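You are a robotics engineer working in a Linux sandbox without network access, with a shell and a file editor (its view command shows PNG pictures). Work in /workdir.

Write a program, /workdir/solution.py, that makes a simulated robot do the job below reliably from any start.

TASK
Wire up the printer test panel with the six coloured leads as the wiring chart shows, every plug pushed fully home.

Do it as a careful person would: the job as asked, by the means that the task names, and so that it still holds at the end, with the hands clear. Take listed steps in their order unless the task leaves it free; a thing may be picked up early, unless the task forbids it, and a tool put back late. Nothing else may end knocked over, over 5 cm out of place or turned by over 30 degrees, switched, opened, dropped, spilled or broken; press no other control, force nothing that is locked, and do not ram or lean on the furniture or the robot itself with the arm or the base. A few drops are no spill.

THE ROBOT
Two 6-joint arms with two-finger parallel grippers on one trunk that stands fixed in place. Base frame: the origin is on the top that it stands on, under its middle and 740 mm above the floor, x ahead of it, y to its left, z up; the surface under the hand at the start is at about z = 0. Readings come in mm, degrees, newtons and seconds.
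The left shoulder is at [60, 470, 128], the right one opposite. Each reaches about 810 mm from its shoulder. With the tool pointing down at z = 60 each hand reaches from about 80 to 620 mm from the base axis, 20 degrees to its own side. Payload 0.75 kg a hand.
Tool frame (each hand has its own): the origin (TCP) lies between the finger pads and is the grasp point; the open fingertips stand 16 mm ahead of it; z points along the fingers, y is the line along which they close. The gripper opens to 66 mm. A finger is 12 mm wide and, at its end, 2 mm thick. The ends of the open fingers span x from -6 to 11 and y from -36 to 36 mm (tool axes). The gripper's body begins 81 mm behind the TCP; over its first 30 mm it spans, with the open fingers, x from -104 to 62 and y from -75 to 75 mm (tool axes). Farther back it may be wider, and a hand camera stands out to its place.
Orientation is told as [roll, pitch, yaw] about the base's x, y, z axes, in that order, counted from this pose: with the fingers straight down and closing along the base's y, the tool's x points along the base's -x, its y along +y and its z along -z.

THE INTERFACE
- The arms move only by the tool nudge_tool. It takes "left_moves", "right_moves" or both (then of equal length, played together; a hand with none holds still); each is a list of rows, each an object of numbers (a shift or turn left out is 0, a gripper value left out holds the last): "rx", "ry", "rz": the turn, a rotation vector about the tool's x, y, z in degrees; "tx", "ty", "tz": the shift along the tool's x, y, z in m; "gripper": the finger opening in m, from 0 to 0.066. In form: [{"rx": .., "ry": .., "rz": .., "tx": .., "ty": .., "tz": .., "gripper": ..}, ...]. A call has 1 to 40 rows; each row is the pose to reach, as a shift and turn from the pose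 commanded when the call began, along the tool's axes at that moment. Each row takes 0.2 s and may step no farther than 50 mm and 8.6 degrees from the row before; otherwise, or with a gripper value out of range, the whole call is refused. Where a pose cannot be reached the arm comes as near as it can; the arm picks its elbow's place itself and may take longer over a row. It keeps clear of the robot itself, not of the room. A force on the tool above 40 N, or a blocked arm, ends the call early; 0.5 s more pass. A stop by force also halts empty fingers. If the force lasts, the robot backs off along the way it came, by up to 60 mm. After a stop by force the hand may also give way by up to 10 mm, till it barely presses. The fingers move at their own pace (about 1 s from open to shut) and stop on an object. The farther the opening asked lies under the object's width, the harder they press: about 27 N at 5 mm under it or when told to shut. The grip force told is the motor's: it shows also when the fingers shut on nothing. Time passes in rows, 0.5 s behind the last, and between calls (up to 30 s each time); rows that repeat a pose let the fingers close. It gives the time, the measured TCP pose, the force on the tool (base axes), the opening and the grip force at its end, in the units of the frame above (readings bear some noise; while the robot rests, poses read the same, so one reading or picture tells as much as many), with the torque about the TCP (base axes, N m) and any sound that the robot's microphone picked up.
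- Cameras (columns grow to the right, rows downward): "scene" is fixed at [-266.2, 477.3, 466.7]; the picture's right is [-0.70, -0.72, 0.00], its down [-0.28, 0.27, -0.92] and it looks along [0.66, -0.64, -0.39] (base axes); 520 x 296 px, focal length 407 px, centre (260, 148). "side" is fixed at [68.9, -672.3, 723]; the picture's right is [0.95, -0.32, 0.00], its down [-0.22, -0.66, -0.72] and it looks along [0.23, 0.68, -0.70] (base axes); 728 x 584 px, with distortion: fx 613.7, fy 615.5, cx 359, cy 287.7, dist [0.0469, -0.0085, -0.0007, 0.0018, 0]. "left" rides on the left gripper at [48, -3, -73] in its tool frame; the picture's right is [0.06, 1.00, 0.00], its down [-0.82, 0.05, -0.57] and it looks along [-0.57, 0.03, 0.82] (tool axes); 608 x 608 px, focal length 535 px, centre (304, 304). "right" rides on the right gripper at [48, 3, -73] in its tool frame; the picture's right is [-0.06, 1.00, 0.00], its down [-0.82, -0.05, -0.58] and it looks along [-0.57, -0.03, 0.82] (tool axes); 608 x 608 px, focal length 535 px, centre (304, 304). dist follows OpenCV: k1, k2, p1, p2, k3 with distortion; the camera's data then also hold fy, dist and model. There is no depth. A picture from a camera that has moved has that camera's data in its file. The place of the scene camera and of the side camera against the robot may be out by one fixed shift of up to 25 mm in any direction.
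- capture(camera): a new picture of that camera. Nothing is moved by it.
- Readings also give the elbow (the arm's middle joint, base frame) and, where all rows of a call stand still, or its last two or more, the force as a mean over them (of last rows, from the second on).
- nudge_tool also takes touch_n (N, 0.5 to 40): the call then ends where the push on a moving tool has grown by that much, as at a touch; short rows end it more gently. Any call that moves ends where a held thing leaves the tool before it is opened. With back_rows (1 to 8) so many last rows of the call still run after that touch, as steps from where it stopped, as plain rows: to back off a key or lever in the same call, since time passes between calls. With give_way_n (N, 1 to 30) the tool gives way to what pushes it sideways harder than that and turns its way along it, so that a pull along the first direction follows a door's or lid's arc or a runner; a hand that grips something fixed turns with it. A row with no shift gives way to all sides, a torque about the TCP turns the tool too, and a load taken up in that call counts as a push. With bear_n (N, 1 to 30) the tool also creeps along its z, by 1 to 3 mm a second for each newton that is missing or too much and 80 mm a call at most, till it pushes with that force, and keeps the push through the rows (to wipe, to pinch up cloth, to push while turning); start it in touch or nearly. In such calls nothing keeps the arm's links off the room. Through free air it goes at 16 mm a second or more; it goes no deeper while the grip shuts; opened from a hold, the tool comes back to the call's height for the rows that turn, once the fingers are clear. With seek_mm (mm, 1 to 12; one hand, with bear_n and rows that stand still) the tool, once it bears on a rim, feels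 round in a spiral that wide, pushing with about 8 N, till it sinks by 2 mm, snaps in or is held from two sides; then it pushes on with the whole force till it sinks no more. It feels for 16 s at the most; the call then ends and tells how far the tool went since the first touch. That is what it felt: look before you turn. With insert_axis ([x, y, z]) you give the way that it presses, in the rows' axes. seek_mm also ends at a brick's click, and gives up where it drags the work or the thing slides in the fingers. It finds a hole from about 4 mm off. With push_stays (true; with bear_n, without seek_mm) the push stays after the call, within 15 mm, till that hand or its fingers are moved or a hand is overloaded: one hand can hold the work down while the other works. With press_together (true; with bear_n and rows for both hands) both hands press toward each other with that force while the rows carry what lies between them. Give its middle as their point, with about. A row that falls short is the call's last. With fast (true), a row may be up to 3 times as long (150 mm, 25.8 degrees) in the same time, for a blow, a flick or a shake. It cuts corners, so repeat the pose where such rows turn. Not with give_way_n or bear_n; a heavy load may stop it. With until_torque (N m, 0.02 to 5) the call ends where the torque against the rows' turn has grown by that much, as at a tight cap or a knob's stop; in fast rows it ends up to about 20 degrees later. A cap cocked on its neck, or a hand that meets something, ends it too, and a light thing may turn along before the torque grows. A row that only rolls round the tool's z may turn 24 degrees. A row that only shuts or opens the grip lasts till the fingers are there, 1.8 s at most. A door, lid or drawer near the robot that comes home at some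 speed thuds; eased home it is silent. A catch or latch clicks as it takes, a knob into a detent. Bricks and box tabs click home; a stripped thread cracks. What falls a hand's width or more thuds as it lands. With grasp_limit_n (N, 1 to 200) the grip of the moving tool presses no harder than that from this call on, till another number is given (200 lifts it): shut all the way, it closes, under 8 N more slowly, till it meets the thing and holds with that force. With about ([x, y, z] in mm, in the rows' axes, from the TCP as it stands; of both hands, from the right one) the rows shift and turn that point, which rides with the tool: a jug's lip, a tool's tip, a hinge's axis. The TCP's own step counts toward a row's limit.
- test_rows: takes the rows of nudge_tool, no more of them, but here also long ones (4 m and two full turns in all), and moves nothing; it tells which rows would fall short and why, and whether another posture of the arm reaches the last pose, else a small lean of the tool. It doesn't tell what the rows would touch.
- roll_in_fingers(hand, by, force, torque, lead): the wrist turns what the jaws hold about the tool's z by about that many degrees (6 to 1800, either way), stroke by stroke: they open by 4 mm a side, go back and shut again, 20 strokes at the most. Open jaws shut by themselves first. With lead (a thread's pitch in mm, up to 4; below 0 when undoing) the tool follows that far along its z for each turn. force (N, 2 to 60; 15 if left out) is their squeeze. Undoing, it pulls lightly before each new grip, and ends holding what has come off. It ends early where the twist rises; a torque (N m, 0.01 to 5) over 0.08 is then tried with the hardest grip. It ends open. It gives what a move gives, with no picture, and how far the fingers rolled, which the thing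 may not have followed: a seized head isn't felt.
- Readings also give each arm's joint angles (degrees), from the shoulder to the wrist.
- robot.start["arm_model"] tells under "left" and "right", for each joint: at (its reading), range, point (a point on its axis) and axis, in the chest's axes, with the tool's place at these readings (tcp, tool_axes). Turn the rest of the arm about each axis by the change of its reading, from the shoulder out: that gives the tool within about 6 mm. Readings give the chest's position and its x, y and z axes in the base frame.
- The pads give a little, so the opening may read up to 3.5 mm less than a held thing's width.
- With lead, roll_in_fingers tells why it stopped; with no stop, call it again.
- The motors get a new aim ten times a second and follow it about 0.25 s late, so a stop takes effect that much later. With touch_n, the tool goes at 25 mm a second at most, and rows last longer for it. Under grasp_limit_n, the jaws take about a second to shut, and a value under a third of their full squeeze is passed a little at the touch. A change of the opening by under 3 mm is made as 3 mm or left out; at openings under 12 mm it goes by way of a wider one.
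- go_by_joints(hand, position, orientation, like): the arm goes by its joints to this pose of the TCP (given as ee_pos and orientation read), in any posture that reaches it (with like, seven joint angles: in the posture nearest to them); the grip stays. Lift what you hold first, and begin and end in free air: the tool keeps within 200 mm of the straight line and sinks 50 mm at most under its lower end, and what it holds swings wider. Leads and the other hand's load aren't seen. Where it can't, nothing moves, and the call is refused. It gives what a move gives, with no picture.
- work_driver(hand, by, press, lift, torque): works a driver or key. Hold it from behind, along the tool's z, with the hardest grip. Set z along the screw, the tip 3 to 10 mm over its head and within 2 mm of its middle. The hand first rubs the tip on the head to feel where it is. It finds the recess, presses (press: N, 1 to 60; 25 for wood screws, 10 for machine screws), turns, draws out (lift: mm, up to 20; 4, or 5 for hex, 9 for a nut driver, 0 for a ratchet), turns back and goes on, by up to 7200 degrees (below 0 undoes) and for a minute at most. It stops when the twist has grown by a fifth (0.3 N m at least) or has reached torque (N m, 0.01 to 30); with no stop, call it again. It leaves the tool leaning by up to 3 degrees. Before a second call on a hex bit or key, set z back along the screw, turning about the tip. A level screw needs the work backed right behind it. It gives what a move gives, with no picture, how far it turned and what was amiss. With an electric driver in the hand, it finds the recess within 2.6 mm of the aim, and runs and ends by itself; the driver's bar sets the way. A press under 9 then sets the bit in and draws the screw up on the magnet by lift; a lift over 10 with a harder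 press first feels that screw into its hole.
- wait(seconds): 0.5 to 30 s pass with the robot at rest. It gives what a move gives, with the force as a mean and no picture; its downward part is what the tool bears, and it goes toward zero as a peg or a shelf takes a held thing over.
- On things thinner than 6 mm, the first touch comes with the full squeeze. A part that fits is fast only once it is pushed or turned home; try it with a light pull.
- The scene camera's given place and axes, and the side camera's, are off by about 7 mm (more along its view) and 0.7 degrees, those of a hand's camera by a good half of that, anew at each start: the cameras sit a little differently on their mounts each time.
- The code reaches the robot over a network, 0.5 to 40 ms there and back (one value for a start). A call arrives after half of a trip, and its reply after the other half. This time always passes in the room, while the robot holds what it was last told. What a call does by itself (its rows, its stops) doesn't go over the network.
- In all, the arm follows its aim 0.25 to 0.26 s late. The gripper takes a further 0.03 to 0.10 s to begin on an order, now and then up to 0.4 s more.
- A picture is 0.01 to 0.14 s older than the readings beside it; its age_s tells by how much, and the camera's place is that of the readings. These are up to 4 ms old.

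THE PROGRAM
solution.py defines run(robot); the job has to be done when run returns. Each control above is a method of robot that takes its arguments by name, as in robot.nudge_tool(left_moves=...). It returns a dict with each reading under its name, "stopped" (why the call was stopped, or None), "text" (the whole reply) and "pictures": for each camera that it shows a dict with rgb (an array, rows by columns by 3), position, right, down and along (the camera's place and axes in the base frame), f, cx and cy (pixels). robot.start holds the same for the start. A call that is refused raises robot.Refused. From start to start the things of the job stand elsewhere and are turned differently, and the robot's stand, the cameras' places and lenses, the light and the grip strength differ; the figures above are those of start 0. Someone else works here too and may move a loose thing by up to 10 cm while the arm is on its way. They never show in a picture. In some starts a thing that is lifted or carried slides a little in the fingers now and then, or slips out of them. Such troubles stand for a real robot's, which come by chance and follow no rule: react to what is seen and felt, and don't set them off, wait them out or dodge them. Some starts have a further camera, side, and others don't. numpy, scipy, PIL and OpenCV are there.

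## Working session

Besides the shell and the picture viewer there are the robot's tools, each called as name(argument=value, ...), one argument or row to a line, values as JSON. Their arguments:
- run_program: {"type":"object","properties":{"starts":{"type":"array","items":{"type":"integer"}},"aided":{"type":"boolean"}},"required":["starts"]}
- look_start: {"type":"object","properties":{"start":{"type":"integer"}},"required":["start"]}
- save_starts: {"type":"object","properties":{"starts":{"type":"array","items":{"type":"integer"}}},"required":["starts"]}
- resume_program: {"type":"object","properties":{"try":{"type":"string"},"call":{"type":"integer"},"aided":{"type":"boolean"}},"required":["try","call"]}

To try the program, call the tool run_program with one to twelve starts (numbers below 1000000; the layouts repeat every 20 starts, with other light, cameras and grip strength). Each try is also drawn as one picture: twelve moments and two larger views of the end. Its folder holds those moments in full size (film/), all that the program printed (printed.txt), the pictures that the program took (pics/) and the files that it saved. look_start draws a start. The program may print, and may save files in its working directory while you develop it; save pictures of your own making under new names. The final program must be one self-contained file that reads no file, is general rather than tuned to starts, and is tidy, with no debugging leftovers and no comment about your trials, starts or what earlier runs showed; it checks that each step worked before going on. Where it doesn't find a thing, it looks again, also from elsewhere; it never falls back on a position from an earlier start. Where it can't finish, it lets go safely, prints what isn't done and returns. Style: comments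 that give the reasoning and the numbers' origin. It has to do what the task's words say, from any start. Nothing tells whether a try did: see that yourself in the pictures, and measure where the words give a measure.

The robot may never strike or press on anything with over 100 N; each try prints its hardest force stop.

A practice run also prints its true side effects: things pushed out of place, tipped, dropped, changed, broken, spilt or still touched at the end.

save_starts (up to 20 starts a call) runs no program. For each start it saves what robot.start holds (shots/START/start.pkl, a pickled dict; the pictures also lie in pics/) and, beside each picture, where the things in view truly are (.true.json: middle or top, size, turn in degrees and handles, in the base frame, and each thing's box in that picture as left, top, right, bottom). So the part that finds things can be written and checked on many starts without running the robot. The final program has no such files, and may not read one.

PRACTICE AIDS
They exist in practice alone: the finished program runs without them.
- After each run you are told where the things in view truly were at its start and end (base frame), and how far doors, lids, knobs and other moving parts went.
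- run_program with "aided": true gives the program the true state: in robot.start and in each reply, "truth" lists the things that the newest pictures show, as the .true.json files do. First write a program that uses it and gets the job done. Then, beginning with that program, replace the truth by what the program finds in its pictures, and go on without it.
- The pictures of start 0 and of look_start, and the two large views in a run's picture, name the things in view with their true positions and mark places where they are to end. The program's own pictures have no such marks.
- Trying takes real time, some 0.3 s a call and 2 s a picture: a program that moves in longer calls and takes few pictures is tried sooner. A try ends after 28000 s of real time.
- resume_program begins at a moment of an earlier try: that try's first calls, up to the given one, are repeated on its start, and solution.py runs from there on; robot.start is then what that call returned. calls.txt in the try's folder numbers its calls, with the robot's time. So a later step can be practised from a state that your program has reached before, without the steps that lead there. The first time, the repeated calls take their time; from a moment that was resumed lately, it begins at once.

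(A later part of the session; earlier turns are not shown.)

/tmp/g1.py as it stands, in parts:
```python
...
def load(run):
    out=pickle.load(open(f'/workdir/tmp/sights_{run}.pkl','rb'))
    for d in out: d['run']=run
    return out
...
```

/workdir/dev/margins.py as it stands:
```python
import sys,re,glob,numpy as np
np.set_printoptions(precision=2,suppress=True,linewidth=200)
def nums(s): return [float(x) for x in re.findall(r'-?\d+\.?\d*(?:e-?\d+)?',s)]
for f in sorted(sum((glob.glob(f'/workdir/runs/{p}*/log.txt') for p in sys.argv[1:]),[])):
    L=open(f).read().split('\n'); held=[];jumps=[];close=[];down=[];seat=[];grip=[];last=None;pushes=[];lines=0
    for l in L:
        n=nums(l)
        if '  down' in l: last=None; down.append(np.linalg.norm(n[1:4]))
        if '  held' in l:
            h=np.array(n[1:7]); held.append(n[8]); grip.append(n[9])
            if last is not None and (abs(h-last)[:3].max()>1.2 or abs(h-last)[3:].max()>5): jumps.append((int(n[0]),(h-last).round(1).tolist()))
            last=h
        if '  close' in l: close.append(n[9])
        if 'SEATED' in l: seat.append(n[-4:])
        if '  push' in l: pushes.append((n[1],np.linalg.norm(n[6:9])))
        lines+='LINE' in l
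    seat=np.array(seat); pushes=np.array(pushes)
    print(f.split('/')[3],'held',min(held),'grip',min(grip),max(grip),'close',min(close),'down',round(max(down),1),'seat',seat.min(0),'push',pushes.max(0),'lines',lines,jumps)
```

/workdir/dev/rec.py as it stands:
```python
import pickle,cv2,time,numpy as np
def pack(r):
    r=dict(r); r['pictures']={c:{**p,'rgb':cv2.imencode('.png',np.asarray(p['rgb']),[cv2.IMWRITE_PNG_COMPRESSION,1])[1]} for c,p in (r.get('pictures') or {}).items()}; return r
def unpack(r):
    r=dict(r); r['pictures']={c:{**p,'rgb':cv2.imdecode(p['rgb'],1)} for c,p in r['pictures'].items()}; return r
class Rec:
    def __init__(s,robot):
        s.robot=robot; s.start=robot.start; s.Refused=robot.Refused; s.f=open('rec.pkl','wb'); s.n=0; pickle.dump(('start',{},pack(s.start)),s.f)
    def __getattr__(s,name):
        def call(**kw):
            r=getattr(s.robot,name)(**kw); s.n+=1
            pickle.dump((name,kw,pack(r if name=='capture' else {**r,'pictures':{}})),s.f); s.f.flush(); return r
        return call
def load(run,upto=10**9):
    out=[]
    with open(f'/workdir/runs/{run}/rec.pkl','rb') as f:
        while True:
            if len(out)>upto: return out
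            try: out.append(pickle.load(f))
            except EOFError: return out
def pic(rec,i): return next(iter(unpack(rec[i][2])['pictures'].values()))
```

run_program(
  starts=[200,204,208,210,213,215],
)

```text
start 200: the program ran to its end; ended at 779 s after 696 calls; force stops 0; side effects: none; picture: runs/021_start200/film.png
truly, at the start (base frame, mm): red lead middle [266.0, 107.0, 15.0]; red lead plug middle [351.0, 135.0, 17.0], turned -90.0 degrees; red lead plug middle [351.0, 77.0, 17.0], turned -90.0 degrees; green lead middle [266.0, -18.0, 15.0]; green lead plug middle [351.0, 11.0, 17.0], turned -90.0 degrees; green lead plug middle [350.0, -47.0, 17.0], turned -90.0 degrees; blue lead middle [265.0, 230.0, 15.0]; blue lead plug middle [351.0, 259.0, 17.0], turned -90.0 degrees; blue lead plug middle [351.0, 201.0, 17.0], turned -90.0 degrees; yellow lead middle [266.0, -390.0, 15.0]; yellow lead plug middle [350.0, -361.0, 17.0], turned -90.0 degrees; yellow lead plug middle [350.0, -419.0, 17.0], turned -90.0 degrees; white lead middle [266.0, -142.0, 15.0]; white lead plug middle [350.0, -113.0, 17.0], turned -90.0 degrees; white lead plug middle [350.0, -171.0, 17.0], turned -90.0 degrees; orange lead middle [266.0, -266.0, 15.0]
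truly, at the end (base frame, mm): red lead middle [347.0, 129.0, 25.0]; red lead plug middle [401.0, 254.0, 32.0], turned -87.0 degrees; red lead plug middle [401.0, 5.0, 32.0], turned -94.0 degrees; green lead middle [332.0, 73.0, 22.0]; green lead plug middle [401.0, 174.0, 32.0], turned -88.0 degrees; green lead plug middle [401.0, -29.0, 32.0], turned -94.0 degrees; blue lead middle [323.0, 16.0, 23.0]; blue lead plug middle [401.0, 94.0, 32.0], turned -87.0 degrees; blue lead plug middle [402.0, -63.0, 32.0], turned -92.0 degrees; yellow lead middle [324.0, -177.0, 23.0]; yellow lead plug middle [402.0, -98.0, 32.0], turned -89.0 degrees; yellow lead plug middle [402.0, -255.0, 32.0], turned -91.0 degrees; white lead middle [333.0, -232.0, 22.0]; white lead plug middle [402.0, -131.0, 32.0], turned -89.0 degrees; white lead plug middle [402.0, -335.0, 32.0], turned -93.0 degrees; orange lead middle [349.0, -290.0, 25.0]
Chart: X red, Y green, Z blue, E yellow, FAN white, STOP orange
device FAN: the white plug is not where it was
device FAN: the white plug is not well in the fingers
All twelve plugs are home.

start 204: the program ran to its end; ended at 798 s after 701 calls; force stops 0; side effects: none; picture: runs/021_start204/film.png
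truly, at the start (base frame, mm): red lead middle [266.0, 107.0, 15.0]; red lead plug middle [351.0, 135.0, 17.0], turned -90.0 degrees; red lead plug middle [351.0, 77.0, 17.0], turned -90.0 degrees; green lead middle [266.0, -18.0, 15.0]; green lead plug middle [351.0, 11.0, 17.0], turned -90.0 degrees; green lead plug middle [350.0, -47.0, 17.0], turned -90.0 degrees; blue lead middle [265.0, 230.0, 15.0]; blue lead plug middle [351.0, 259.0, 17.0], turned -90.0 degrees; blue lead plug middle [351.0, 201.0, 17.0], turned -90.0 degrees; yellow lead middle [266.0, -390.0, 15.0]; yellow lead plug middle [350.0, -361.0, 17.0], turned -90.0 degrees; yellow lead plug middle [350.0, -419.0, 17.0], turned -90.0 degrees; white lead middle [266.0, -142.0, 15.0]; white lead plug middle [350.0, -113.0, 17.0], turned -90.0 degrees; white lead plug middle [350.0, -171.0, 17.0], turned -90.0 degrees; orange lead middle [266.0, -266.0, 15.0]
truly, at the end (base frame, mm): red lead middle [347.0, 129.0, 25.0]; red lead plug middle [401.0, 255.0, 32.0], turned -87.0 degrees; red lead plug middle [401.0, 6.0, 32.0], turned -93.0 degrees; green lead middle [332.0, 73.0, 22.0]; green lead plug middle [401.0, 175.0, 32.0], turned -87.0 degrees; green lead plug middle [401.0, -29.0, 32.0], turned -93.0 degrees; blue lead middle [323.0, 16.0, 23.0]; blue lead plug middle [401.0, 95.0, 32.0], turned -87.0 degrees; blue lead plug middle [402.0, -63.0, 32.0], turned -92.0 degrees; yellow lead middle [324.0, -176.0, 23.0]; yellow lead plug middle [402.0, -97.0, 32.0], turned -89.0 degrees; yellow lead plug middle [402.0, -255.0, 32.0], turned -90.0 degrees; white lead middle [333.0, -233.0, 22.0]; white lead plug middle [402.0, -131.0, 32.0], turned -89.0 degrees; white lead plug middle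 [402.0, -335.0, 32.0], turned -91.0 degrees; orange lead middle [349.0, -290.0, 25.0]
Chart: X red, Y green, Z blue, E yellow, FAN white, STOP orange
control box X: the left arm was stopped: stopped in row 5 (left hand): the held thing left the tool; the commanded pose is now the measured one
control box Z: the left hand does not get where it should
control box X: the left hand does not get where it should
control box X: the left hand does not get where it should
All twelve plugs are home.

start 208: the program ran to its end; ended at 688 s after 610 calls; force stops 0; side effects: none; picture: runs/021_start208/film.png
truly, at the start (base frame, mm): red lead middle [266.0, 107.0, 15.0]; red lead plug middle [351.0, 135.0, 17.0], turned -90.0 degrees; red lead plug middle [351.0, 77.0, 17.0], turned -90.0 degrees; green lead middle [266.0, -18.0, 15.0]; green lead plug middle [351.0, 11.0, 17.0], turned -90.0 degrees; green lead plug middle [350.0, -47.0, 17.0], turned -90.0 degrees; blue lead middle [265.0, 230.0, 15.0]; blue lead plug middle [351.0, 259.0, 17.0], turned -90.0 degrees; blue lead plug middle [351.0, 201.0, 17.0], turned -90.0 degrees; yellow lead middle [266.0, -390.0, 15.0]; yellow lead plug middle [350.0, -361.0, 17.0], turned -90.0 degrees; yellow lead plug middle [350.0, -419.0, 17.0], turned -90.0 degrees; white lead middle [266.0, -142.0, 15.0]; white lead plug middle [350.0, -113.0, 17.0], turned -90.0 degrees; white lead plug middle [350.0, -171.0, 17.0], turned -90.0 degrees; orange lead middle [266.0, -266.0, 15.0]
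truly, at the end (base frame, mm): red lead middle [347.0, 129.0, 25.0]; red lead plug middle [401.0, 254.0, 32.0], turned -87.0 degrees; red lead plug middle [401.0, 5.0, 32.0], turned -93.0 degrees; green lead middle [332.0, 73.0, 22.0]; green lead plug middle [401.0, 174.0, 32.0], turned -88.0 degrees; green lead plug middle [402.0, -29.0, 32.0], turned -92.0 degrees; blue lead middle [324.0, 17.0, 23.0]; blue lead plug middle [402.0, 95.0, 32.0], turned -89.0 degrees; blue lead plug middle [402.0, -63.0, 32.0], turned -91.0 degrees; yellow lead middle [324.0, -177.0, 22.0]; yellow lead plug middle [402.0, -255.0, 32.0], turned -91.0 degrees; white lead middle [333.0, -233.0, 22.0]; white lead plug middle [402.0, -131.0, 32.0], turned -89.0 degrees; white lead plug middle [402.0, -335.0, 32.0], turned -91.0 degrees; orange lead middle [349.0, -290.0, 26.0]; orange lead plug middle [402.0, -165.0, 32.0], turned -89.0 degrees
Chart: X red, Y green, Z blue, E yellow, FAN white, STOP orange
All twelve plugs are home.

start 210: the program ran to its end; ended at 746 s after 659 calls; force stops 0; side effects: none; picture: runs/021_start210/film.png
truly, at the start (base frame, mm): red lead middle [266.0, 107.0, 15.0]; red lead plug middle [351.0, 135.0, 17.0], turned -90.0 degrees; red lead plug middle [351.0, 77.0, 17.0], turned -90.0 degrees; green lead middle [266.0, -18.0, 15.0]; green lead plug middle [351.0, 11.0, 17.0], turned -90.0 degrees; green lead plug middle [350.0, -47.0, 17.0], turned -90.0 degrees; blue lead middle [265.0, 230.0, 15.0]; blue lead plug middle [351.0, 259.0, 17.0], turned -90.0 degrees; blue lead plug middle [351.0, 201.0, 17.0], turned -90.0 degrees; yellow lead middle [266.0, -390.0, 15.0]; yellow lead plug middle [350.0, -361.0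, 17.0], turned -90.0 degrees; yellow lead plug middle [350.0, -419.0, 17.0], turned -90.0 degrees; white lead middle [266.0, -142.0, 15.0]; white lead plug middle [350.0, -113.0, 17.0], turned -90.0 degrees; white lead plug middle [350.0, -171.0, 17.0], turned -90.0 degrees; orange lead middle [266.0, -266.0, 15.0]
truly, at the end (base frame, mm): red lead middle [347.0, 129.0, 25.0]; red lead plug middle [401.0, 254.0, 32.0], turned -87.0 degrees; red lead plug middle [401.0, 6.0, 32.0], turned -94.0 degrees; green lead middle [332.0, 73.0, 22.0]; green lead plug middle [401.0, 175.0, 32.0], turned -88.0 degrees; green lead plug middle [401.0, -29.0, 32.0], turned -92.0 degrees; blue lead middle [324.0, 17.0, 23.0]; blue lead plug middle [401.0, 95.0, 32.0], turned -89.0 degrees; blue lead plug middle [402.0, -63.0, 32.0], turned -91.0 degrees; yellow lead middle [324.0, -177.0, 23.0]; yellow lead plug middle [402.0, -97.0, 32.0], turned -89.0 degrees; yellow lead plug middle [402.0, -255.0, 32.0], turned -90.0 degrees; white lead middle [333.0, -232.0, 22.0]; white lead plug middle [402.0, -131.0, 32.0], turned -89.0 degrees; white lead plug middle [402.0, -335.0, 32.0], turned -92.0 degrees; orange lead middle [349.0, -290.0, 26.0]
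Chart: X red, Y green, Z blue, E yellow, FAN white, STOP orange
control box Z: the left arm was stopped: stopped in row 5 (left hand): the held thing left the tool; the commanded pose is now the measured one
All twelve plugs are home.

start 213: the program ran to its end; ended at 661 s after 582 calls; force stops 0; side effects: none; picture: runs/021_start213/film.png
truly, at the start (base frame, mm): red lead middle [260.0, 114.0, 15.0]; red lead plug middle [346.0, 139.0, 17.0], turned -93.0 degrees; red lead plug middle [343.0, 81.0, 17.0], turned -93.0 degrees; green lead middle [254.0, -10.0, 15.0]; green lead plug middle [340.0, 15.0, 17.0], turned -93.0 degrees; green lead plug middle [337.0, -43.0, 17.0], turned -93.0 degrees; blue lead middle [265.0, 237.0, 15.0]; blue lead plug middle [351.0, 263.0, 17.0], turned -93.0 degrees; blue lead plug middle [349.0, 205.0, 17.0], turned -93.0 degrees; yellow lead middle [237.0, -382.0, 15.0]; yellow lead plug middle [323.0, -357.0, 17.0], turned -93.0 degrees; yellow lead plug middle [320.0, -415.0, 17.0], turned -93.0 degrees; white lead middle [248.0, -134.0, 15.0]; white lead plug middle [334.0, -109.0, 17.0], turned -93.0 degrees; white lead plug middle [332.0, -167.0, 17.0], turned -93.0 degrees; orange lead middle [243.0, -258.0, 15.0]
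truly, at the end (base frame, mm): red lead middle [342.0, 133.0, 25.0]; red lead plug middle [402.0, 256.0, 32.0], turned -90.0 degrees; red lead plug middle [391.0, 7.0, 32.0], turned -96.0 degrees; green lead middle [325.0, 78.0, 22.0]; green lead plug middle [398.0, 176.0, 32.0], turned -90.0 degrees; green lead plug middle [389.0, -27.0, 32.0], turned -95.0 degrees; blue lead middle [313.0, 22.0, 23.0]; blue lead plug middle [395.0, 96.0, 32.0], turned -91.0 degrees; blue lead plug middle [388.0, -61.0, 32.0], turned -94.0 degrees; yellow lead middle [305.0, -171.0, 23.0]; yellow lead plug middle [386.0, -96.0, 32.0], turned -92.0 degrees; yellow lead plug middle [379.0, -253.0, 32.0], turned -93.0 degrees; white lead middle [311.0, -227.0, 22.0]; white lead plug middle [385.0, -130.0, 32.0], turned -91.0 degrees; white lead plug middle [375.0, -333.0, 32.0], turned -96.0 degrees; orange lead middle [324.0, -285.0, 25.0]
Chart: X red, Y green, Z blue, E yellow, FAN white, STOP orange
All twelve plugs are home.

start 215: the program ran to its end; ended at 663 s after 607 calls; force stops 0; side effects: none; picture: runs/021_start215/film.png
truly, at the start (base frame, mm): red lead middle [247.0, 204.0, 15.0]; red lead plug middle [333.0, 231.0, 17.0], turned -91.0 degrees; red lead plug middle [332.0, 173.0, 17.0], turned -91.0 degrees; green lead middle [245.0, 80.0, 15.0]; green lead plug middle [330.0, 107.0, 17.0], turned -91.0 degrees; green lead plug middle [329.0, 49.0, 17.0], turned -91.0 degrees; blue lead middle [249.0, 327.0, 15.0]; blue lead plug middle [335.0, 355.0, 17.0], turned -91.0 degrees; blue lead plug middle [334.0, 297.0, 17.0], turned -91.0 degrees; yellow lead middle [239.0, -293.0, 15.0]; yellow lead plug middle [324.0, -265.0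, 17.0], turned -91.0 degrees; yellow lead plug middle [323.0, -323.0, 17.0], turned -91.0 degrees; white lead middle [243.0, -44.0, 15.0]; white lead plug middle [328.0, -17.0, 17.0], turned -91.0 degrees; white lead plug middle [327.0, -75.0, 17.0], turned -91.0 degrees; orange lead middle [241.0, -169.0, 15.0]
truly, at the end (base frame, mm): red lead middle [329.0, 226.0, 25.0]; red lead plug middle [385.0, 350.0, 32.0], turned -88.0 degrees; red lead plug middle [381.0, 101.0, 32.0], turned -95.0 degrees; green lead middle [313.0, 170.0, 22.0]; green lead plug middle [384.0, 270.0, 32.0], turned -89.0 degrees; green lead plug middle [381.0, 67.0, 32.0], turned -94.0 degrees; blue lead middle [303.0, 113.0, 23.0]; blue lead plug middle [383.0, 190.0, 32.0], turned -89.0 degrees; blue lead plug middle [380.0, 32.0, 32.0], turned -93.0 degrees; yellow lead middle [301.0, -80.0, 23.0]; yellow lead plug middle [380.0, -2.0, 32.0], turned -91.0 degrees; yellow lead plug middle [377.0, -160.0, 32.0], turned -91.0 degrees; white lead middle [309.0, -137.0, 22.0]; white lead plug middle [379.0, -36.0, 32.0], turned -90.0 degrees; white lead plug middle [376.0, -240.0, 32.0], turned -92.0 degrees; orange lead middle [324.0, -194.0, 26.0]
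Chart: X red, Y green, Z blue, E yellow, FAN white, STOP orange
All twelve plugs are home.
```

View /workdir/runs/021_start204/film.png

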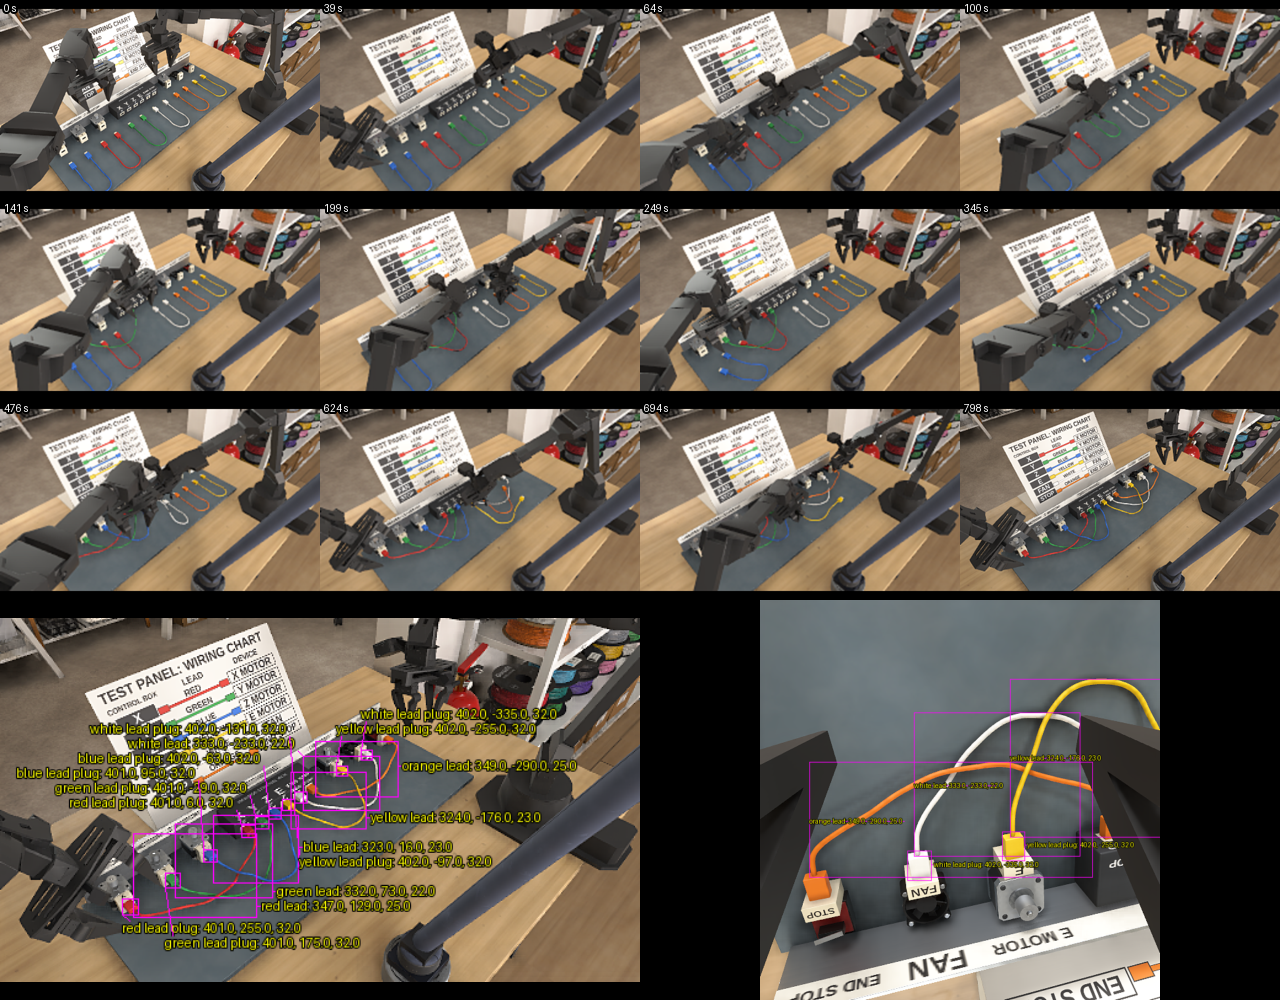

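```bash
cd /workdir && ls runs/021_start204 && ls runs/021_start204/pics | head -8 && ls runs/021_start204/pics | wc -l && head -5 runs/021_start204/calls.txt | cut -c1-400; grep -n -i "stop\|go_by" runs/021_start204/calls.txt | cut -c1-300; for s in 0 4 8 10; do python3 - <<E
import json,glob
f=sorted(glob.glob('shots/$s/**/*.true.json',recursive=True))[0]
d=json.load(open(f)); d=d if isinstance(d,list) else d.get('things',d)
print($s,[(t['name'],t.get('middle')) for t in d[:2]])
E
done
```

```text
calls.txt
film
film.png
pics
printed.txt
solution.py
000_left.json
000_left.png
000_right.json
000_right.png
000_scene.json
000_scene.png
000_side.json
000_side.png
490
1 2.4 s nudge_tool
2 3.1 s nudge_tool
3 3.1 s capture
4 4.2 s nudge_tool
5 4.3 s capture
142:142 160.4 s go_by_joints
143:143 161.1 s go_by_joints
208:208 235.8 s go_by_joints
684:684 776.2 s go_by_joints
689:689 783.6 s go_by_joints
0 [('red lead', None), ('red lead plug', None)]
4 [('red lead', None), ('red lead plug', None)]
8 [('red lead', None), ('red lead plug', None)]
10 [('red lead', None), ('red lead plug', None)]
```

```bash
cd /workdir && cat dev/pics.py; sed -n '130,146p;198,212p;676,701p' runs/021_start204/calls.txt | tr '\n' ';'; ls runs/021_start204/pics | grep png | tail -22 | tr '\n' ' '; cat runs/021_start204/pics/$(ls runs/021_start204/pics | grep json | tail -1)
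```

```text
import sys,re; sys.path.insert(0,'/workdir/dev')
from rec import *; from sheet import *
run=sys.argv[1]; r=load(run); what=sys.argv[2]; cols=int(sys.argv[3]) if len(sys.argv)>3 else 4; size=int(sys.argv[4]) if len(sys.argv)>4 else 400
caps=[i for i,x in enumerate(r) if x[0]=='capture']
if re.fullmatch(r'\d+-\d+',what): a,b=map(int,what.split('-')); ids=[i for i in caps if a<=i<=b]
elif re.fullmatch(r'[\d,]+',what): ids=[max(c for c in caps if c<=int(x)) for x in what.split(',')]
else: ids=sorted({max(c for c in caps if c<=int(l.split()[0])) for l in open(f'/workdir/runs/{run}/log.txt') if re.search(what,l)})
print(ids); sheet([pic(r,i)['rgb'][::-1,::-1] for i in ids],'/workdir/tmp/a.png',cols,size,ids)
130 147.9 s nudge_tool;131 148.0 s capture;132 150.4 s nudge_tool;133 151.5 s nudge_tool;134 151.5 s capture;135 153.1 s nudge_tool;136 154.4 s nudge_tool;137 154.5 s capture;138 155.8 s nudge_tool;139 156.6 s nudge_tool;140 157.7 s nudge_tool;141 159.6 s nudge_tool;142 160.4 s go_by_joints;143 161.1 s go_by_joints;144 163.9 s nudge_tool;145 163.9 s capture;146 164.0 s capture;198 223.5 s nudge_tool;199 224.6 s nudge_tool;200 224.6 s capture;201 226.2 s nudge_tool;202 227.3 s nudge_tool;203 227.4 s capture;204 228.9 s nudge_tool;205 229.0 s capture;206 233.1 s nudge_tool;207 235.1 s nudge_tool;208 235.8 s go_by_joints;209 235.8 s capture;210 242.1 s nudge_tool;211 243.4 s nudge_tool;212 244.1 s nudge_tool;676 766.1 s nudge_tool;677 766.1 s capture;678 767.5 s nudge_tool;679 767.5 s capture;680 768.9 s nudge_tool;681 768.9 s capture;682 772.3 s nudge_tool;683 775.5 s nudge_tool;684 776.2 s go_by_joints;685 779.5 s nudge_tool;686 779.6 s capture;687 779.6 s capture;688 782.8 s nudge_tool;689 783.6 s go_by_joints;690 786.9 s nudge_tool;691 787.0 s capture;692 787.0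 s capture;693 790.2 s nudge_tool;694 790.2 s capture;695 792.0 s nudge_tool;696 792.0 s capture;697 793.6 s nudge_tool;698 793.6 s capture;699 795.2 s nudge_tool;700 795.2 s capture;701 798.0 s nudge_tool;703_right.png 705_right.png 707_right.png 709_right.png 711_right.png 717_right.png 719_right.png 721_right.png 723_right.png 725_right.png 727_right.png 729_right.png 731_right.png 733_right.png 739_left.png 740_right.png 744_left.png 745_right.png 747_left.png 749_left.png 751_left.png 753_left.png {"position": [296.3, 244.5, 142.0], "right": [0.0443, 0.999, -0.0064], "down": [0.4458, -0.0141, 0.895], "along": [0.894, -0.0425, -0.446], "f": 534.8, "cx": 304.0, "cy": 304.0, "age_s": 0.029}
```

```bash
cd /workdir && cat dev/wrapper.py dev/harness.py | head -90; cp dev/wrapper.py solution.py
```

```text
import sys; sys.path.insert(0,'/workdir/dev')
import harness, sol
def run(robot):
    try: sol.run(harness.attach(robot))
    except harness.Done: print('CUT OFF by the harness')
import sys,pickle,numpy as np,traceback
from rec import *
import sol
np.set_printoptions(precision=2,suppress=True,linewidth=220)
def attach(robot,setbacks=7,calls=1000):
    r=Rec(robot); f=open('log.txt','w'); open('sol.py','w').write(open(sol.__file__).read())
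    count=[0]
    def note(*a):
        print(r.n,*a,file=f,flush=True); count[0]+=str(a[0])=='SETBACK'
        if count[0]>setbacks or r.n>calls: raise Done()
    sol.note=note; return r
class Done(BaseException): pass
class Replay:
    class Refused(Exception): pass
    def __init__(s,run,upto=None):
        s.rec=load(run,upto or 10**9); s.start=unpack(s.rec[0][2]); s.n=0; s.upto=upto or len(s.rec)-1
    def __getattr__(s,name):
        def call(**kw):
            if s.n>=s.upto: raise Done()
            s.n+=1; nm,k,r=s.rec[s.n]
            if nm!=name: print('DIVERGED at',s.n,nm,name); raise Done()
            return unpack(r)
        return call

DRAWN={}
def spy(robot):
    """Records every outline fit, by call number, for drawing."""
    real=sol.fit_outline
    def fit(picture,outline,prior,cov,reach):
        f=real(picture,outline,prior,cov,reach); P,N,W=outline(f.pose); uv=picture.project(f.pose,P); k=picture.inside(uv) if len(P) else np.zeros(0,bool)
        good=np.zeros(len(P),bool)
        if k.any(): off,g=picture.edges(uv[k],N[k],W[k],2.5); good[k]=(abs(off)<1.2)&(g>3)
        DRAWN.setdefault(robot.n,[picture,[]])[1].append((uv,good)); return f
    sol.fit_outline=fit
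def drawn(n,crop=None,z=2):
    picture,fits=DRAWN[n]; im=picture.rgb.clip(0,255).astype(np.uint8); im=cv2.resize(im,None,fx=z,fy=z,interpolation=cv2.INTER_CUBIC)
    for uv,good in fits:
        for q,g in zip(uv,good):
            if abs(q).max()<2000: cv2.circle(im,(int((q[0]*z+(z-1)/2)*16),int((q[1]*z+(z-1)/2)*16)),22,(0,255,0) if g else (255,0,255),-1,cv2.LINE_AA,4)
    im=im[::-1,::-1]
    return im if crop is None else im[crop[1]*z:crop[3]*z,crop[0]*z:crop[2]*z]

def rebuild(robot,run,n):
    """The job's state after call n of an earlier try, joined to the live robot."""
    rp=Replay(run,n); job=sol.Job(rp)
    try: job.do()
    except Done: pass
    aim={a.side:sol.pose(*rp.start[a.side+'_ee_pos'],*rp.start[a.side+'_orientation'])@sol.DOWN for a in job.rig.arms}
    for name,kw,r in rp.rec[1:n+1]:
        for s in aim:
            if s+'_moves' in kw:
                w=kw[s+'_moves'][-1]; aim[s]=aim[s]@sol.twist(np.r_[[1000*w.get(k,0) for k in('tx','ty','tz')],np.radians([w.get(k,0) for k in('rx','ry','rz')])])
            if r['stopped']: aim[s]=sol.pose(*r[s+'_ee_pos'],*r[s+'_orientation'])@sol.DOWN
        if name=='go_by_joints': aim[kw['hand']]=sol.pose(*kw['position'],*kw['orientation'])@sol.DOWN
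    for a in job.rig.arms: a.aim=aim[a.side]
    job.rig.robot=robot; job.rig.reply=robot.start
    return job

def play(run,upto=None,note=None,prepare=None):
    """Replays a recording through the try's own solution.py (faults included)."""
    import os,importlib.util
    global attach
    rp=Replay(run,upto); here=os.getcwd(); d='/tmp/replay_start'+run.split('start')[-1]; os.makedirs(d,exist_ok=True); os.chdir(d)
    sol.note=(lambda *a: note(rp.n,*a)) if note else (lambda *a: None)
    attach=lambda robot,**k: robot
    if prepare: prepare(rp)
    spec=importlib.util.spec_from_file_location('try_solution',f'/workdir/runs/{run}/solution.py'); m=importlib.util.module_from_spec(spec); spec.loader.exec_module(m)
    try: m.run(rp)
    except Done: pass
    os.chdir(here); return rp
```

run_program(
  starts=[200,204,210],
)

```text
start 200: the program ran to its end; ended at 757 s after 687 calls; force stops 1, the hardest at 40 N; side effects: none; picture: runs/022_start200/film.png
truly, at the start (base frame, mm): red lead middle [266.0, 107.0, 15.0]; red lead plug middle [351.0, 135.0, 17.0], turned -90.0 degrees; red lead plug middle [351.0, 77.0, 17.0], turned -90.0 degrees; green lead middle [266.0, -18.0, 15.0]; green lead plug middle [351.0, 11.0, 17.0], turned -90.0 degrees; green lead plug middle [350.0, -47.0, 17.0], turned -90.0 degrees; blue lead middle [265.0, 230.0, 15.0]; blue lead plug middle [351.0, 259.0, 17.0], turned -90.0 degrees; blue lead plug middle [351.0, 201.0, 17.0], turned -90.0 degrees; yellow lead middle [266.0, -390.0, 15.0]; yellow lead plug middle [350.0, -361.0, 17.0], turned -90.0 degrees; yellow lead plug middle [350.0, -419.0, 17.0], turned -90.0 degrees; white lead middle [266.0, -142.0, 15.0]; white lead plug middle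 [350.0, -113.0, 17.0], turned -90.0 degrees; white lead plug middle [350.0, -171.0, 17.0], turned -90.0 degrees; orange lead middle [266.0, -266.0, 15.0]
truly, at the end (base frame, mm): red lead middle [344.0, 131.0, 25.0]; red lead plug middle [398.0, 256.0, 32.0], turned -87.0 degrees; red lead plug middle [399.0, 7.0, 32.0], turned -94.0 degrees; green lead middle [330.0, 74.0, 22.0]; green lead plug middle [399.0, 176.0, 32.0], turned -87.0 degrees; green lead plug middle [399.0, -27.0, 32.0], turned -92.0 degrees; blue lead middle [321.0, 18.0, 23.0]; blue lead plug middle [399.0, 96.0, 32.0], turned -88.0 degrees; blue lead plug middle [400.0, -62.0, 32.0], turned -91.0 degrees; yellow lead middle [323.0, -175.0, 23.0]; yellow lead plug middle [400.0, -96.0, 32.0], turned -89.0 degrees; yellow lead plug middle [401.0, -254.0, 32.0], turned -90.0 degrees; white lead middle [332.0, -231.0, 22.0]; white lead plug middle [400.0, -130.0, 32.0], turned -89.0 degrees; white lead plug middle [401.0, -333.0, 32.0], turned -91.0 degrees; orange lead middle [348.0, -289.0, 26.0]
Chart: X red, Y green, Z blue, E yellow, FAN white, STOP orange
control box X: the left arm was stopped: stopped in row 3 (left hand): the force on the tool passed its limit at 40 N (the readings are from after the stop); the commanded pose is now the measured one
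All twelve plugs are home.

start 204: the program ran to its end; ended at 697 s after 607 calls; force stops 0; side effects: none; picture: runs/022_start204/film.png
truly, at the start (base frame, mm): red lead middle [266.0, 107.0, 15.0]; red lead plug middle [351.0, 135.0, 17.0], turned -90.0 degrees; red lead plug middle [351.0, 77.0, 17.0], turned -90.0 degrees; green lead middle [266.0, -18.0, 15.0]; green lead plug middle [351.0, 11.0, 17.0], turned -90.0 degrees; green lead plug middle [350.0, -47.0, 17.0], turned -90.0 degrees; blue lead middle [265.0, 230.0, 15.0]; blue lead plug middle [351.0, 259.0, 17.0], turned -90.0 degrees; blue lead plug middle [351.0, 201.0, 17.0], turned -90.0 degrees; yellow lead middle [266.0, -390.0, 15.0]; yellow lead plug middle [350.0, -361.0, 17.0], turned -90.0 degrees; yellow lead plug middle [350.0, -419.0, 17.0], turned -90.0 degrees; white lead middle [266.0, -142.0, 15.0]; white lead plug middle [350.0, -113.0, 17.0], turned -90.0 degrees; white lead plug middle [350.0, -171.0, 17.0], turned -90.0 degrees; orange lead middle [266.0, -266.0, 15.0]
truly, at the end (base frame, mm): red lead middle [347.0, 130.0, 25.0]; red lead plug middle [401.0, 255.0, 32.0], turned -88.0 degrees; red lead plug middle [401.0, 6.0, 32.0], turned -93.0 degrees; green lead middle [332.0, 73.0, 22.0]; green lead plug middle [401.0, 175.0, 32.0], turned -88.0 degrees; green lead plug middle [402.0, -29.0, 32.0], turned -92.0 degrees; blue lead middle [324.0, 16.0, 23.0]; blue lead plug middle [402.0, 95.0, 32.0], turned -88.0 degrees; blue lead plug middle [402.0, -63.0, 32.0], turned -91.0 degrees; yellow lead middle [324.0, -176.0, 23.0]; yellow lead plug middle [402.0, -97.0, 32.0], turned -89.0 degrees; yellow lead plug middle [402.0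, -255.0, 32.0], turned -90.0 degrees; white lead middle [333.0, -233.0, 22.0]; white lead plug middle [402.0, -131.0, 32.0], turned -89.0 degrees; white lead plug middle [402.0, -335.0, 32.0], turned -91.0 degrees; orange lead middle [349.0, -290.0, 26.0]
Chart: X red, Y green, Z blue, E yellow, FAN white, STOP orange
All twelve plugs are home.

start 210: the program ran to its end; ended at 703 s after 607 calls; force stops 0; side effects: none; picture: runs/022_start210/film.png
truly, at the start (base frame, mm): red lead middle [266.0, 107.0, 15.0]; red lead plug middle [351.0, 135.0, 17.0], turned -90.0 degrees; red lead plug middle [351.0, 77.0, 17.0], turned -90.0 degrees; green lead middle [266.0, -18.0, 15.0]; green lead plug middle [351.0, 11.0, 17.0], turned -90.0 degrees; green lead plug middle [350.0, -47.0, 17.0], turned -90.0 degrees; blue lead middle [265.0, 230.0, 15.0]; blue lead plug middle [351.0, 259.0, 17.0], turned -90.0 degrees; blue lead plug middle [351.0, 201.0, 17.0], turned -90.0 degrees; yellow lead middle [266.0, -390.0, 15.0]; yellow lead plug middle [350.0, -361.0, 17.0], turned -90.0 degrees; yellow lead plug middle [350.0, -419.0, 17.0], turned -90.0 degrees; white lead middle [266.0, -142.0, 15.0]; white lead plug middle [350.0, -113.0, 17.0], turned -90.0 degrees; white lead plug middle [350.0, -171.0, 17.0], turned -90.0 degrees; orange lead middle [266.0, -266.0, 15.0]
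truly, at the end (base frame, mm): red lead middle [347.0, 129.0, 25.0]; red lead plug middle [401.0, 255.0, 32.0], turned -88.0 degrees; red lead plug middle [401.0, 5.0, 32.0], turned -93.0 degrees; green lead middle [333.0, 73.0, 22.0]; green lead plug middle [401.0, 175.0, 32.0], turned -88.0 degrees; green lead plug middle [402.0, -29.0, 32.0], turned -92.0 degrees; blue lead middle [324.0, 16.0, 23.0]; blue lead plug middle [402.0, 95.0, 32.0], turned -89.0 degrees; blue lead plug middle [402.0, -63.0, 32.0], turned -91.0 degrees; yellow lead middle [324.0, -177.0, 23.0]; yellow lead plug middle [402.0, -97.0, 32.0], turned -90.0 degrees; yellow lead plug middle [402.0, -255.0, 32.0], turned -91.0 degrees; white lead middle [333.0, -233.0, 22.0]; white lead plug middle [402.0, -131.0, 32.0], turned -89.0 degrees; white lead plug middle [402.0, -335.0, 32.0], turned -91.0 degrees; orange lead middle [349.0, -290.0, 26.0]
Chart: X red, Y green, Z blue, E yellow, FAN white, STOP orange
All twelve plugs are home.
```

```bash
cd /workdir && cp tmp/final_v4.py solution.py && grep -n -B28 -A45 SETBACK runs/022_start200/log.txt | cut -d- -f2- | cut -c1-190
```

```text
149   held [ -0.8   0.1  -2.5   8.1 -25.9  -0.1] 102 0.77 15.0
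149   sight left 118 0.84 surprise 1.1
149 LINE [-13.3  -1.7  -2. ] fix [-0.3  0.1 -0.6 -0.  -0.1  0. ]
150   near [-7.   0.8  0.4]
151   near [-5.1  0.2  1.8]
152   near [-1.4 -0.3  1.1]
153   near [-1.3 -0.4 -2.9]
154   near [-1.  -0.1  0.2]
156   held [ -0.8  -0.1  -2.9   6.8 -24.9  -1.3] 86 0.81 14.8
156   touch [ 0.7 -1.9  0.6] [-4.6  4.6 -0.6]
158   held [ -0.8  -0.1  -2.9   6.  -24.3  -1.6] 85 0.81 14.8
158   touch [ 1.3 -1.7  0.3] [ 0.1 -4.8 -1.5]
160   held [ -0.7  -0.2  -2.9   5.6 -23.7  -1.6] 85 0.81 14.8
160   touch [ 2.  -1.2  0.2] [ 0.1 -7.   1.2]
162   held [ -0.7  -0.2  -2.9   5.2 -23.3  -1.7] 86 0.81 14.8
162   touch [ 2.1 -0.9  0.1] [ 1.4 -8.6 -0.2]
164   held [ -0.8  -0.2  -2.8   4.9 -22.   -1.8] 86 0.81 14.8
164   push 7 1.9 [ 2.4 -0.7 -0.1] [-11.7   4.    0.5] [ 4.7 -4.9 24.6] [-107.  -131.1   14.8]
166   held [ -0.8  -0.2  -2.8   4.7 -21.9  -1.7] 86 0.81 14.8
166   push 12 2.1 [ 2.8 -1.  -0.5] [-16.1   2.9   0. ] [ 4.4 -5.1 25. ] [-106.9 -131.    14.8]
168   held [ -0.8  -0.2  -2.8   4.6 -21.9  -1.8] 87 0.82 14.8
168   push 17 2.3 [ 3.  -1.3 -0.6] [-13.6  -7.6   1.1] [ 5.3 -6.2 25.7] [-106.9 -131.    14.8]
170   held [ -1.   -0.2  -2.8   4.8 -21.4  -2. ] 87 0.82 14.8
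170   push 21 2.2 [ 3.1 -1.4 -0.6] [-20.6   0.7  -3.7] [ 4.2 -4.7 25.1] [-106.9 -131.    14.8]
172   held [ -1.1  -0.2  -3.    4.7 -21.4  -1.4] 87 0.82 14.8
172   push 25 2.4 [ 3.2 -1.5 -0.6] [-17.6  -1.9   5.7] [ 4.3 -4.9 24.8] [-106.9 -131.    14.8]
174   held [ -1.2  -0.2  -3.    4.9 -21.3  -1.6] 88 0.83 14.8
174   push 29 2.1 [ 3.2 -1.7 -0.5] [-27.3  10.3   1. ] [ 5.4 -4.2 25.2] [-106.9 -131.    14.8]
143:175 SETBACK control box X the left arm was stopped: stopped in row 3 (left hand): the force on the tool passed its limit at 40 N (the readings are from after the stop); the commanded pos
181   sight right 267 1.0 surprise 0.9
183   held [ -0.8   0.1  -3.8   6.3 -17.7   0.2] 93 0.73 14.6
186   sight right 323 0.99 surprise 1.2
188 BRACE [-110. -126.] [-112.1 -128.1   -0.6] [-2.8 -3.4 15.6]
189   brace [-112.1 -128.1   -0.7] [ 6.5  0.7 18.3]
191   held [ -0.8   0.1  -3.7   6.3 -17.6   0.3] 95 0.73 14.6
191   sight left 152 1.0 surprise 1.5
191 LINE [-25.5   0.7   5.4] fix [-0.4  0.5 -0.1 -0.2 -0.3 -0.2]
193   held [ -0.9   0.1  -3.7   6.4 -17.6   0.3] 95 0.73 14.6
193   sight left 177 0.98 surprise 1.3
193 LINE [-13.8   0.7   0.2] fix [-0.2  0.3 -0.1  0.2 -0.5 -0. ]
194   near [-8.4 -1.5 -1. ]
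195   near [-4.8  0.8 -1.6]
196   near [-3.4  0.2 -0.6]
198   held [ -0.9  -0.2  -3.8   5.8 -16.9  -1.6] 87 0.83 14.6
198   touch [ 0.4 -1.7 -0.4] [-3.7  4.1  0.5]
200   held [ -0.9  -0.3  -3.8   5.1 -16.5  -1.8] 85 0.8 14.6
200   touch [ 1.5 -1.7 -0.5] [ 0.  -6.1 -2.7]
202   held [ -0.9  -0.3  -3.7   4.6 -16.   -1.9] 86 0.81 14.6
202   touch [ 1.7 -0.6 -0.8] [ 0.8 -8.2 -2.5]
204   held [ -0.9  -0.3  -3.7   4.4 -16.   -2. ] 86 0.81 14.6
204   push 7 1.6 [ 2.1 -0.8 -0.8] [-11.1   2.9   1.2] [ 7.5  0.6 17.8] [-108.3 -132.6   14.7]
206   held [ -0.9  -0.3  -3.8   4.4 -16.1  -1.9] 86 0.81 14.6
206   push 12 1.8 [ 2.4 -1.3 -0.9] [-14.3   0.5   0.6] [ 6.9 -0.8 19.2] [-108.3 -132.6   14.7]
208   held [ -1.1  -0.3  -3.7   4.8 -16.1  -2.1] 88 0.83 14.6
208   push 17 5.4 [ 6.  -1.7 -0.4] [-15.5  -2.4  -1.3] [ 6.2  0.  19.2] [-108.3 -132.6   14.8]
210   held [ -1.   -0.3  -3.7   4.7 -16.   -1.9] 87 0.83 14.8
210   push 21 6.5 [ 7.5 -1.7 -0.9] [-25.1   4.7   1.8] [ 7.8  0.6 17.5] [-108.3 -132.6   14.7]
216   sight left 266 0.97 surprise 0.5
216 SEATED control box X 7.4 78 1.0 195.0
218   sight left 144 0.99 surprise 0.7
218 PLUG control box Z blue [-61.9 281.2   5.1   0.4  -1.9   0.1] 2
218   entry [((0, 30), 0.0), ((-4, 30), 0.008), ((4, 30), 0.008)] 0.0
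218   ease left [-25.   0.] -1
218   ease left [-35.   0.] 16
218   ease left [-25.   0.] 246
218   ease right [-25.   0.] 105
220   sight left 292 1.0 surprise 1.1
220 FERRY [-150.   26.    5.    0.    0.    0.]
222   sight left 90 0.98 surprise 0.7
222   close 81 [-61.6 280.9   5.3   0.    0.8   0.1] 79 1.0 tool [-33.5   2.6  60.3]
226   sight left 43 0.93 surprise 0.3
226   close 32 [-61.3 280.6   4.8   0.1   1.4   0.1] 113 1.0 tool [-0.3  1.6 11.8]
227   down [-0.9  1.  -2.1  0.3  0.1 -0.3]
229   held [ 1.2 -0.4  1.9 -0.2  1.  -0.1] 111 1.0 14.8
```

```bash
cd /workdir && cat dev/aims.py; cat dev/rec.py; python3 dev/margins.py 022
```

```text
# aims.py run first last : commanded against measured poses
import sys; sys.path.insert(0,'/workdir/dev')
import sol,pickle,numpy as np; from sol import *; from rec import load
np.set_printoptions(precision=1,suppress=True,linewidth=220)
def rp(r,s): return pose(*r[s+'_ee_pos'],*r[s+'_orientation'])@DOWN
a,b=int(sys.argv[2]),int(sys.argv[3])
for i,(name,kw,r) in enumerate(load(sys.argv[1],b)):
    if i==0: aim={s:rp(r,s) for s in('left','right')}; ch={s:Chain(r['arm_model'][s],np.array(r['chest position'])) for s in aim}; continue
    if name=='go_by_joints':
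        aim[kw['hand']]=pose(*kw['position'],*kw['orientation'])@DOWN
        if i>=a: print(i,'GO',kw['hand'],np.array(kw['position']),np.array(r[kw['hand']+'_ee_pos']),r['stopped'],r['text'].split('\n')[-1][:150])
    if name!='nudge_tool': continue
    for s in aim:
        if s+'_moves' in kw:
            w=kw[s+'_moves'][-1]; aim[s]=aim[s]@twist(np.r_[[1000*w.get(k,0) for k in('tx','ty','tz')],np.radians([w.get(k,0) for k in('rx','ry','rz')])])
            m=rp(r,s); q=np.radians(r[s+'_joint angles'])[JOINTS]; dq=np.degrees(ch[s].inverse(aim[s],q)[0]-q)
            extra=[l for l in r['text'].split('\n') if not l.startswith(('left_','right_','time','chest','stops so'))and 'joints allow' not in l]
            if i>=a: print(i,s[0],len(kw[s+'_moves']),m[:3,3],'off',aim[s][:3,3]-m[:3,3],'q',np.degrees(q),'dq',dq,'F',np.array(r[s+'_ft_force']),extra)
    if r['stopped']: aim={s:rp(r,s) for s in aim}
import pickle,cv2,time,numpy as np
def pack(r):
    r=dict(r); r['pictures']={c:{**p,'rgb':cv2.imencode('.png',np.asarray(p['rgb']),[cv2.IMWRITE_PNG_COMPRESSION,1])[1]} for c,p in (r.get('pictures') or {}).items()}; return r
def unpack(r):
    r=dict(r); r['pictures']={c:{**p,'rgb':cv2.imdecode(p['rgb'],1)} for c,p in r['pictures'].items()}; return r
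class Rec:
    def __init__(s,robot):
        s.robot=robot; s.start=robot.start; s.Refused=robot.Refused; s.f=open('rec.pkl','wb'); s.n=0; pickle.dump(('start',{},pack(s.start)),s.f)
    def __getattr__(s,name):
        def call(**kw):
            r=getattr(s.robot,name)(**kw); s.n+=1
            pickle.dump((name,kw,pack(r if name=='capture' else {**r,'pictures':{}})),s.f); s.f.flush(); return r
        return call
def load(run,upto=10**9):
    out=[]
    with open(f'/workdir/runs/{run}/rec.pkl','rb') as f:
        while True:
            if len(out)>upto: return out
            try: out.append(pickle.load(f))
            except EOFError: return out
def pic(rec,i): return next(iter(unpack(rec[i][2])['pictures'].values()))
022_start200 held 0.66 grip 14.6 15.0 close 1.0 down 3.5 seat [  7.3   75.     0.93 121.  ] push [29.  29.2] lines 26 [(147, [-0.6, 0.7, -1.6, 5.4, -35.8, -1.8]), (149, [0.4, -0.3, -0.3, 2.9, 8.7, 2.4])]
022_start204 held 0.72 grip 14.9 14.9 close 1.0 down 2.2 seat [  7.2   38.     0.46 109.  ] push [25.   24.61] lines 24 []
022_start210 held 0.71 grip 14.8 15.0 close 0.97 down 3.1 seat [  7.2  77.    1.  119. ] push [29.   27.06] lines 24 [(393, [-0.2, 0.2, -1.3, 1.4, 14.0, 1.5])]
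```

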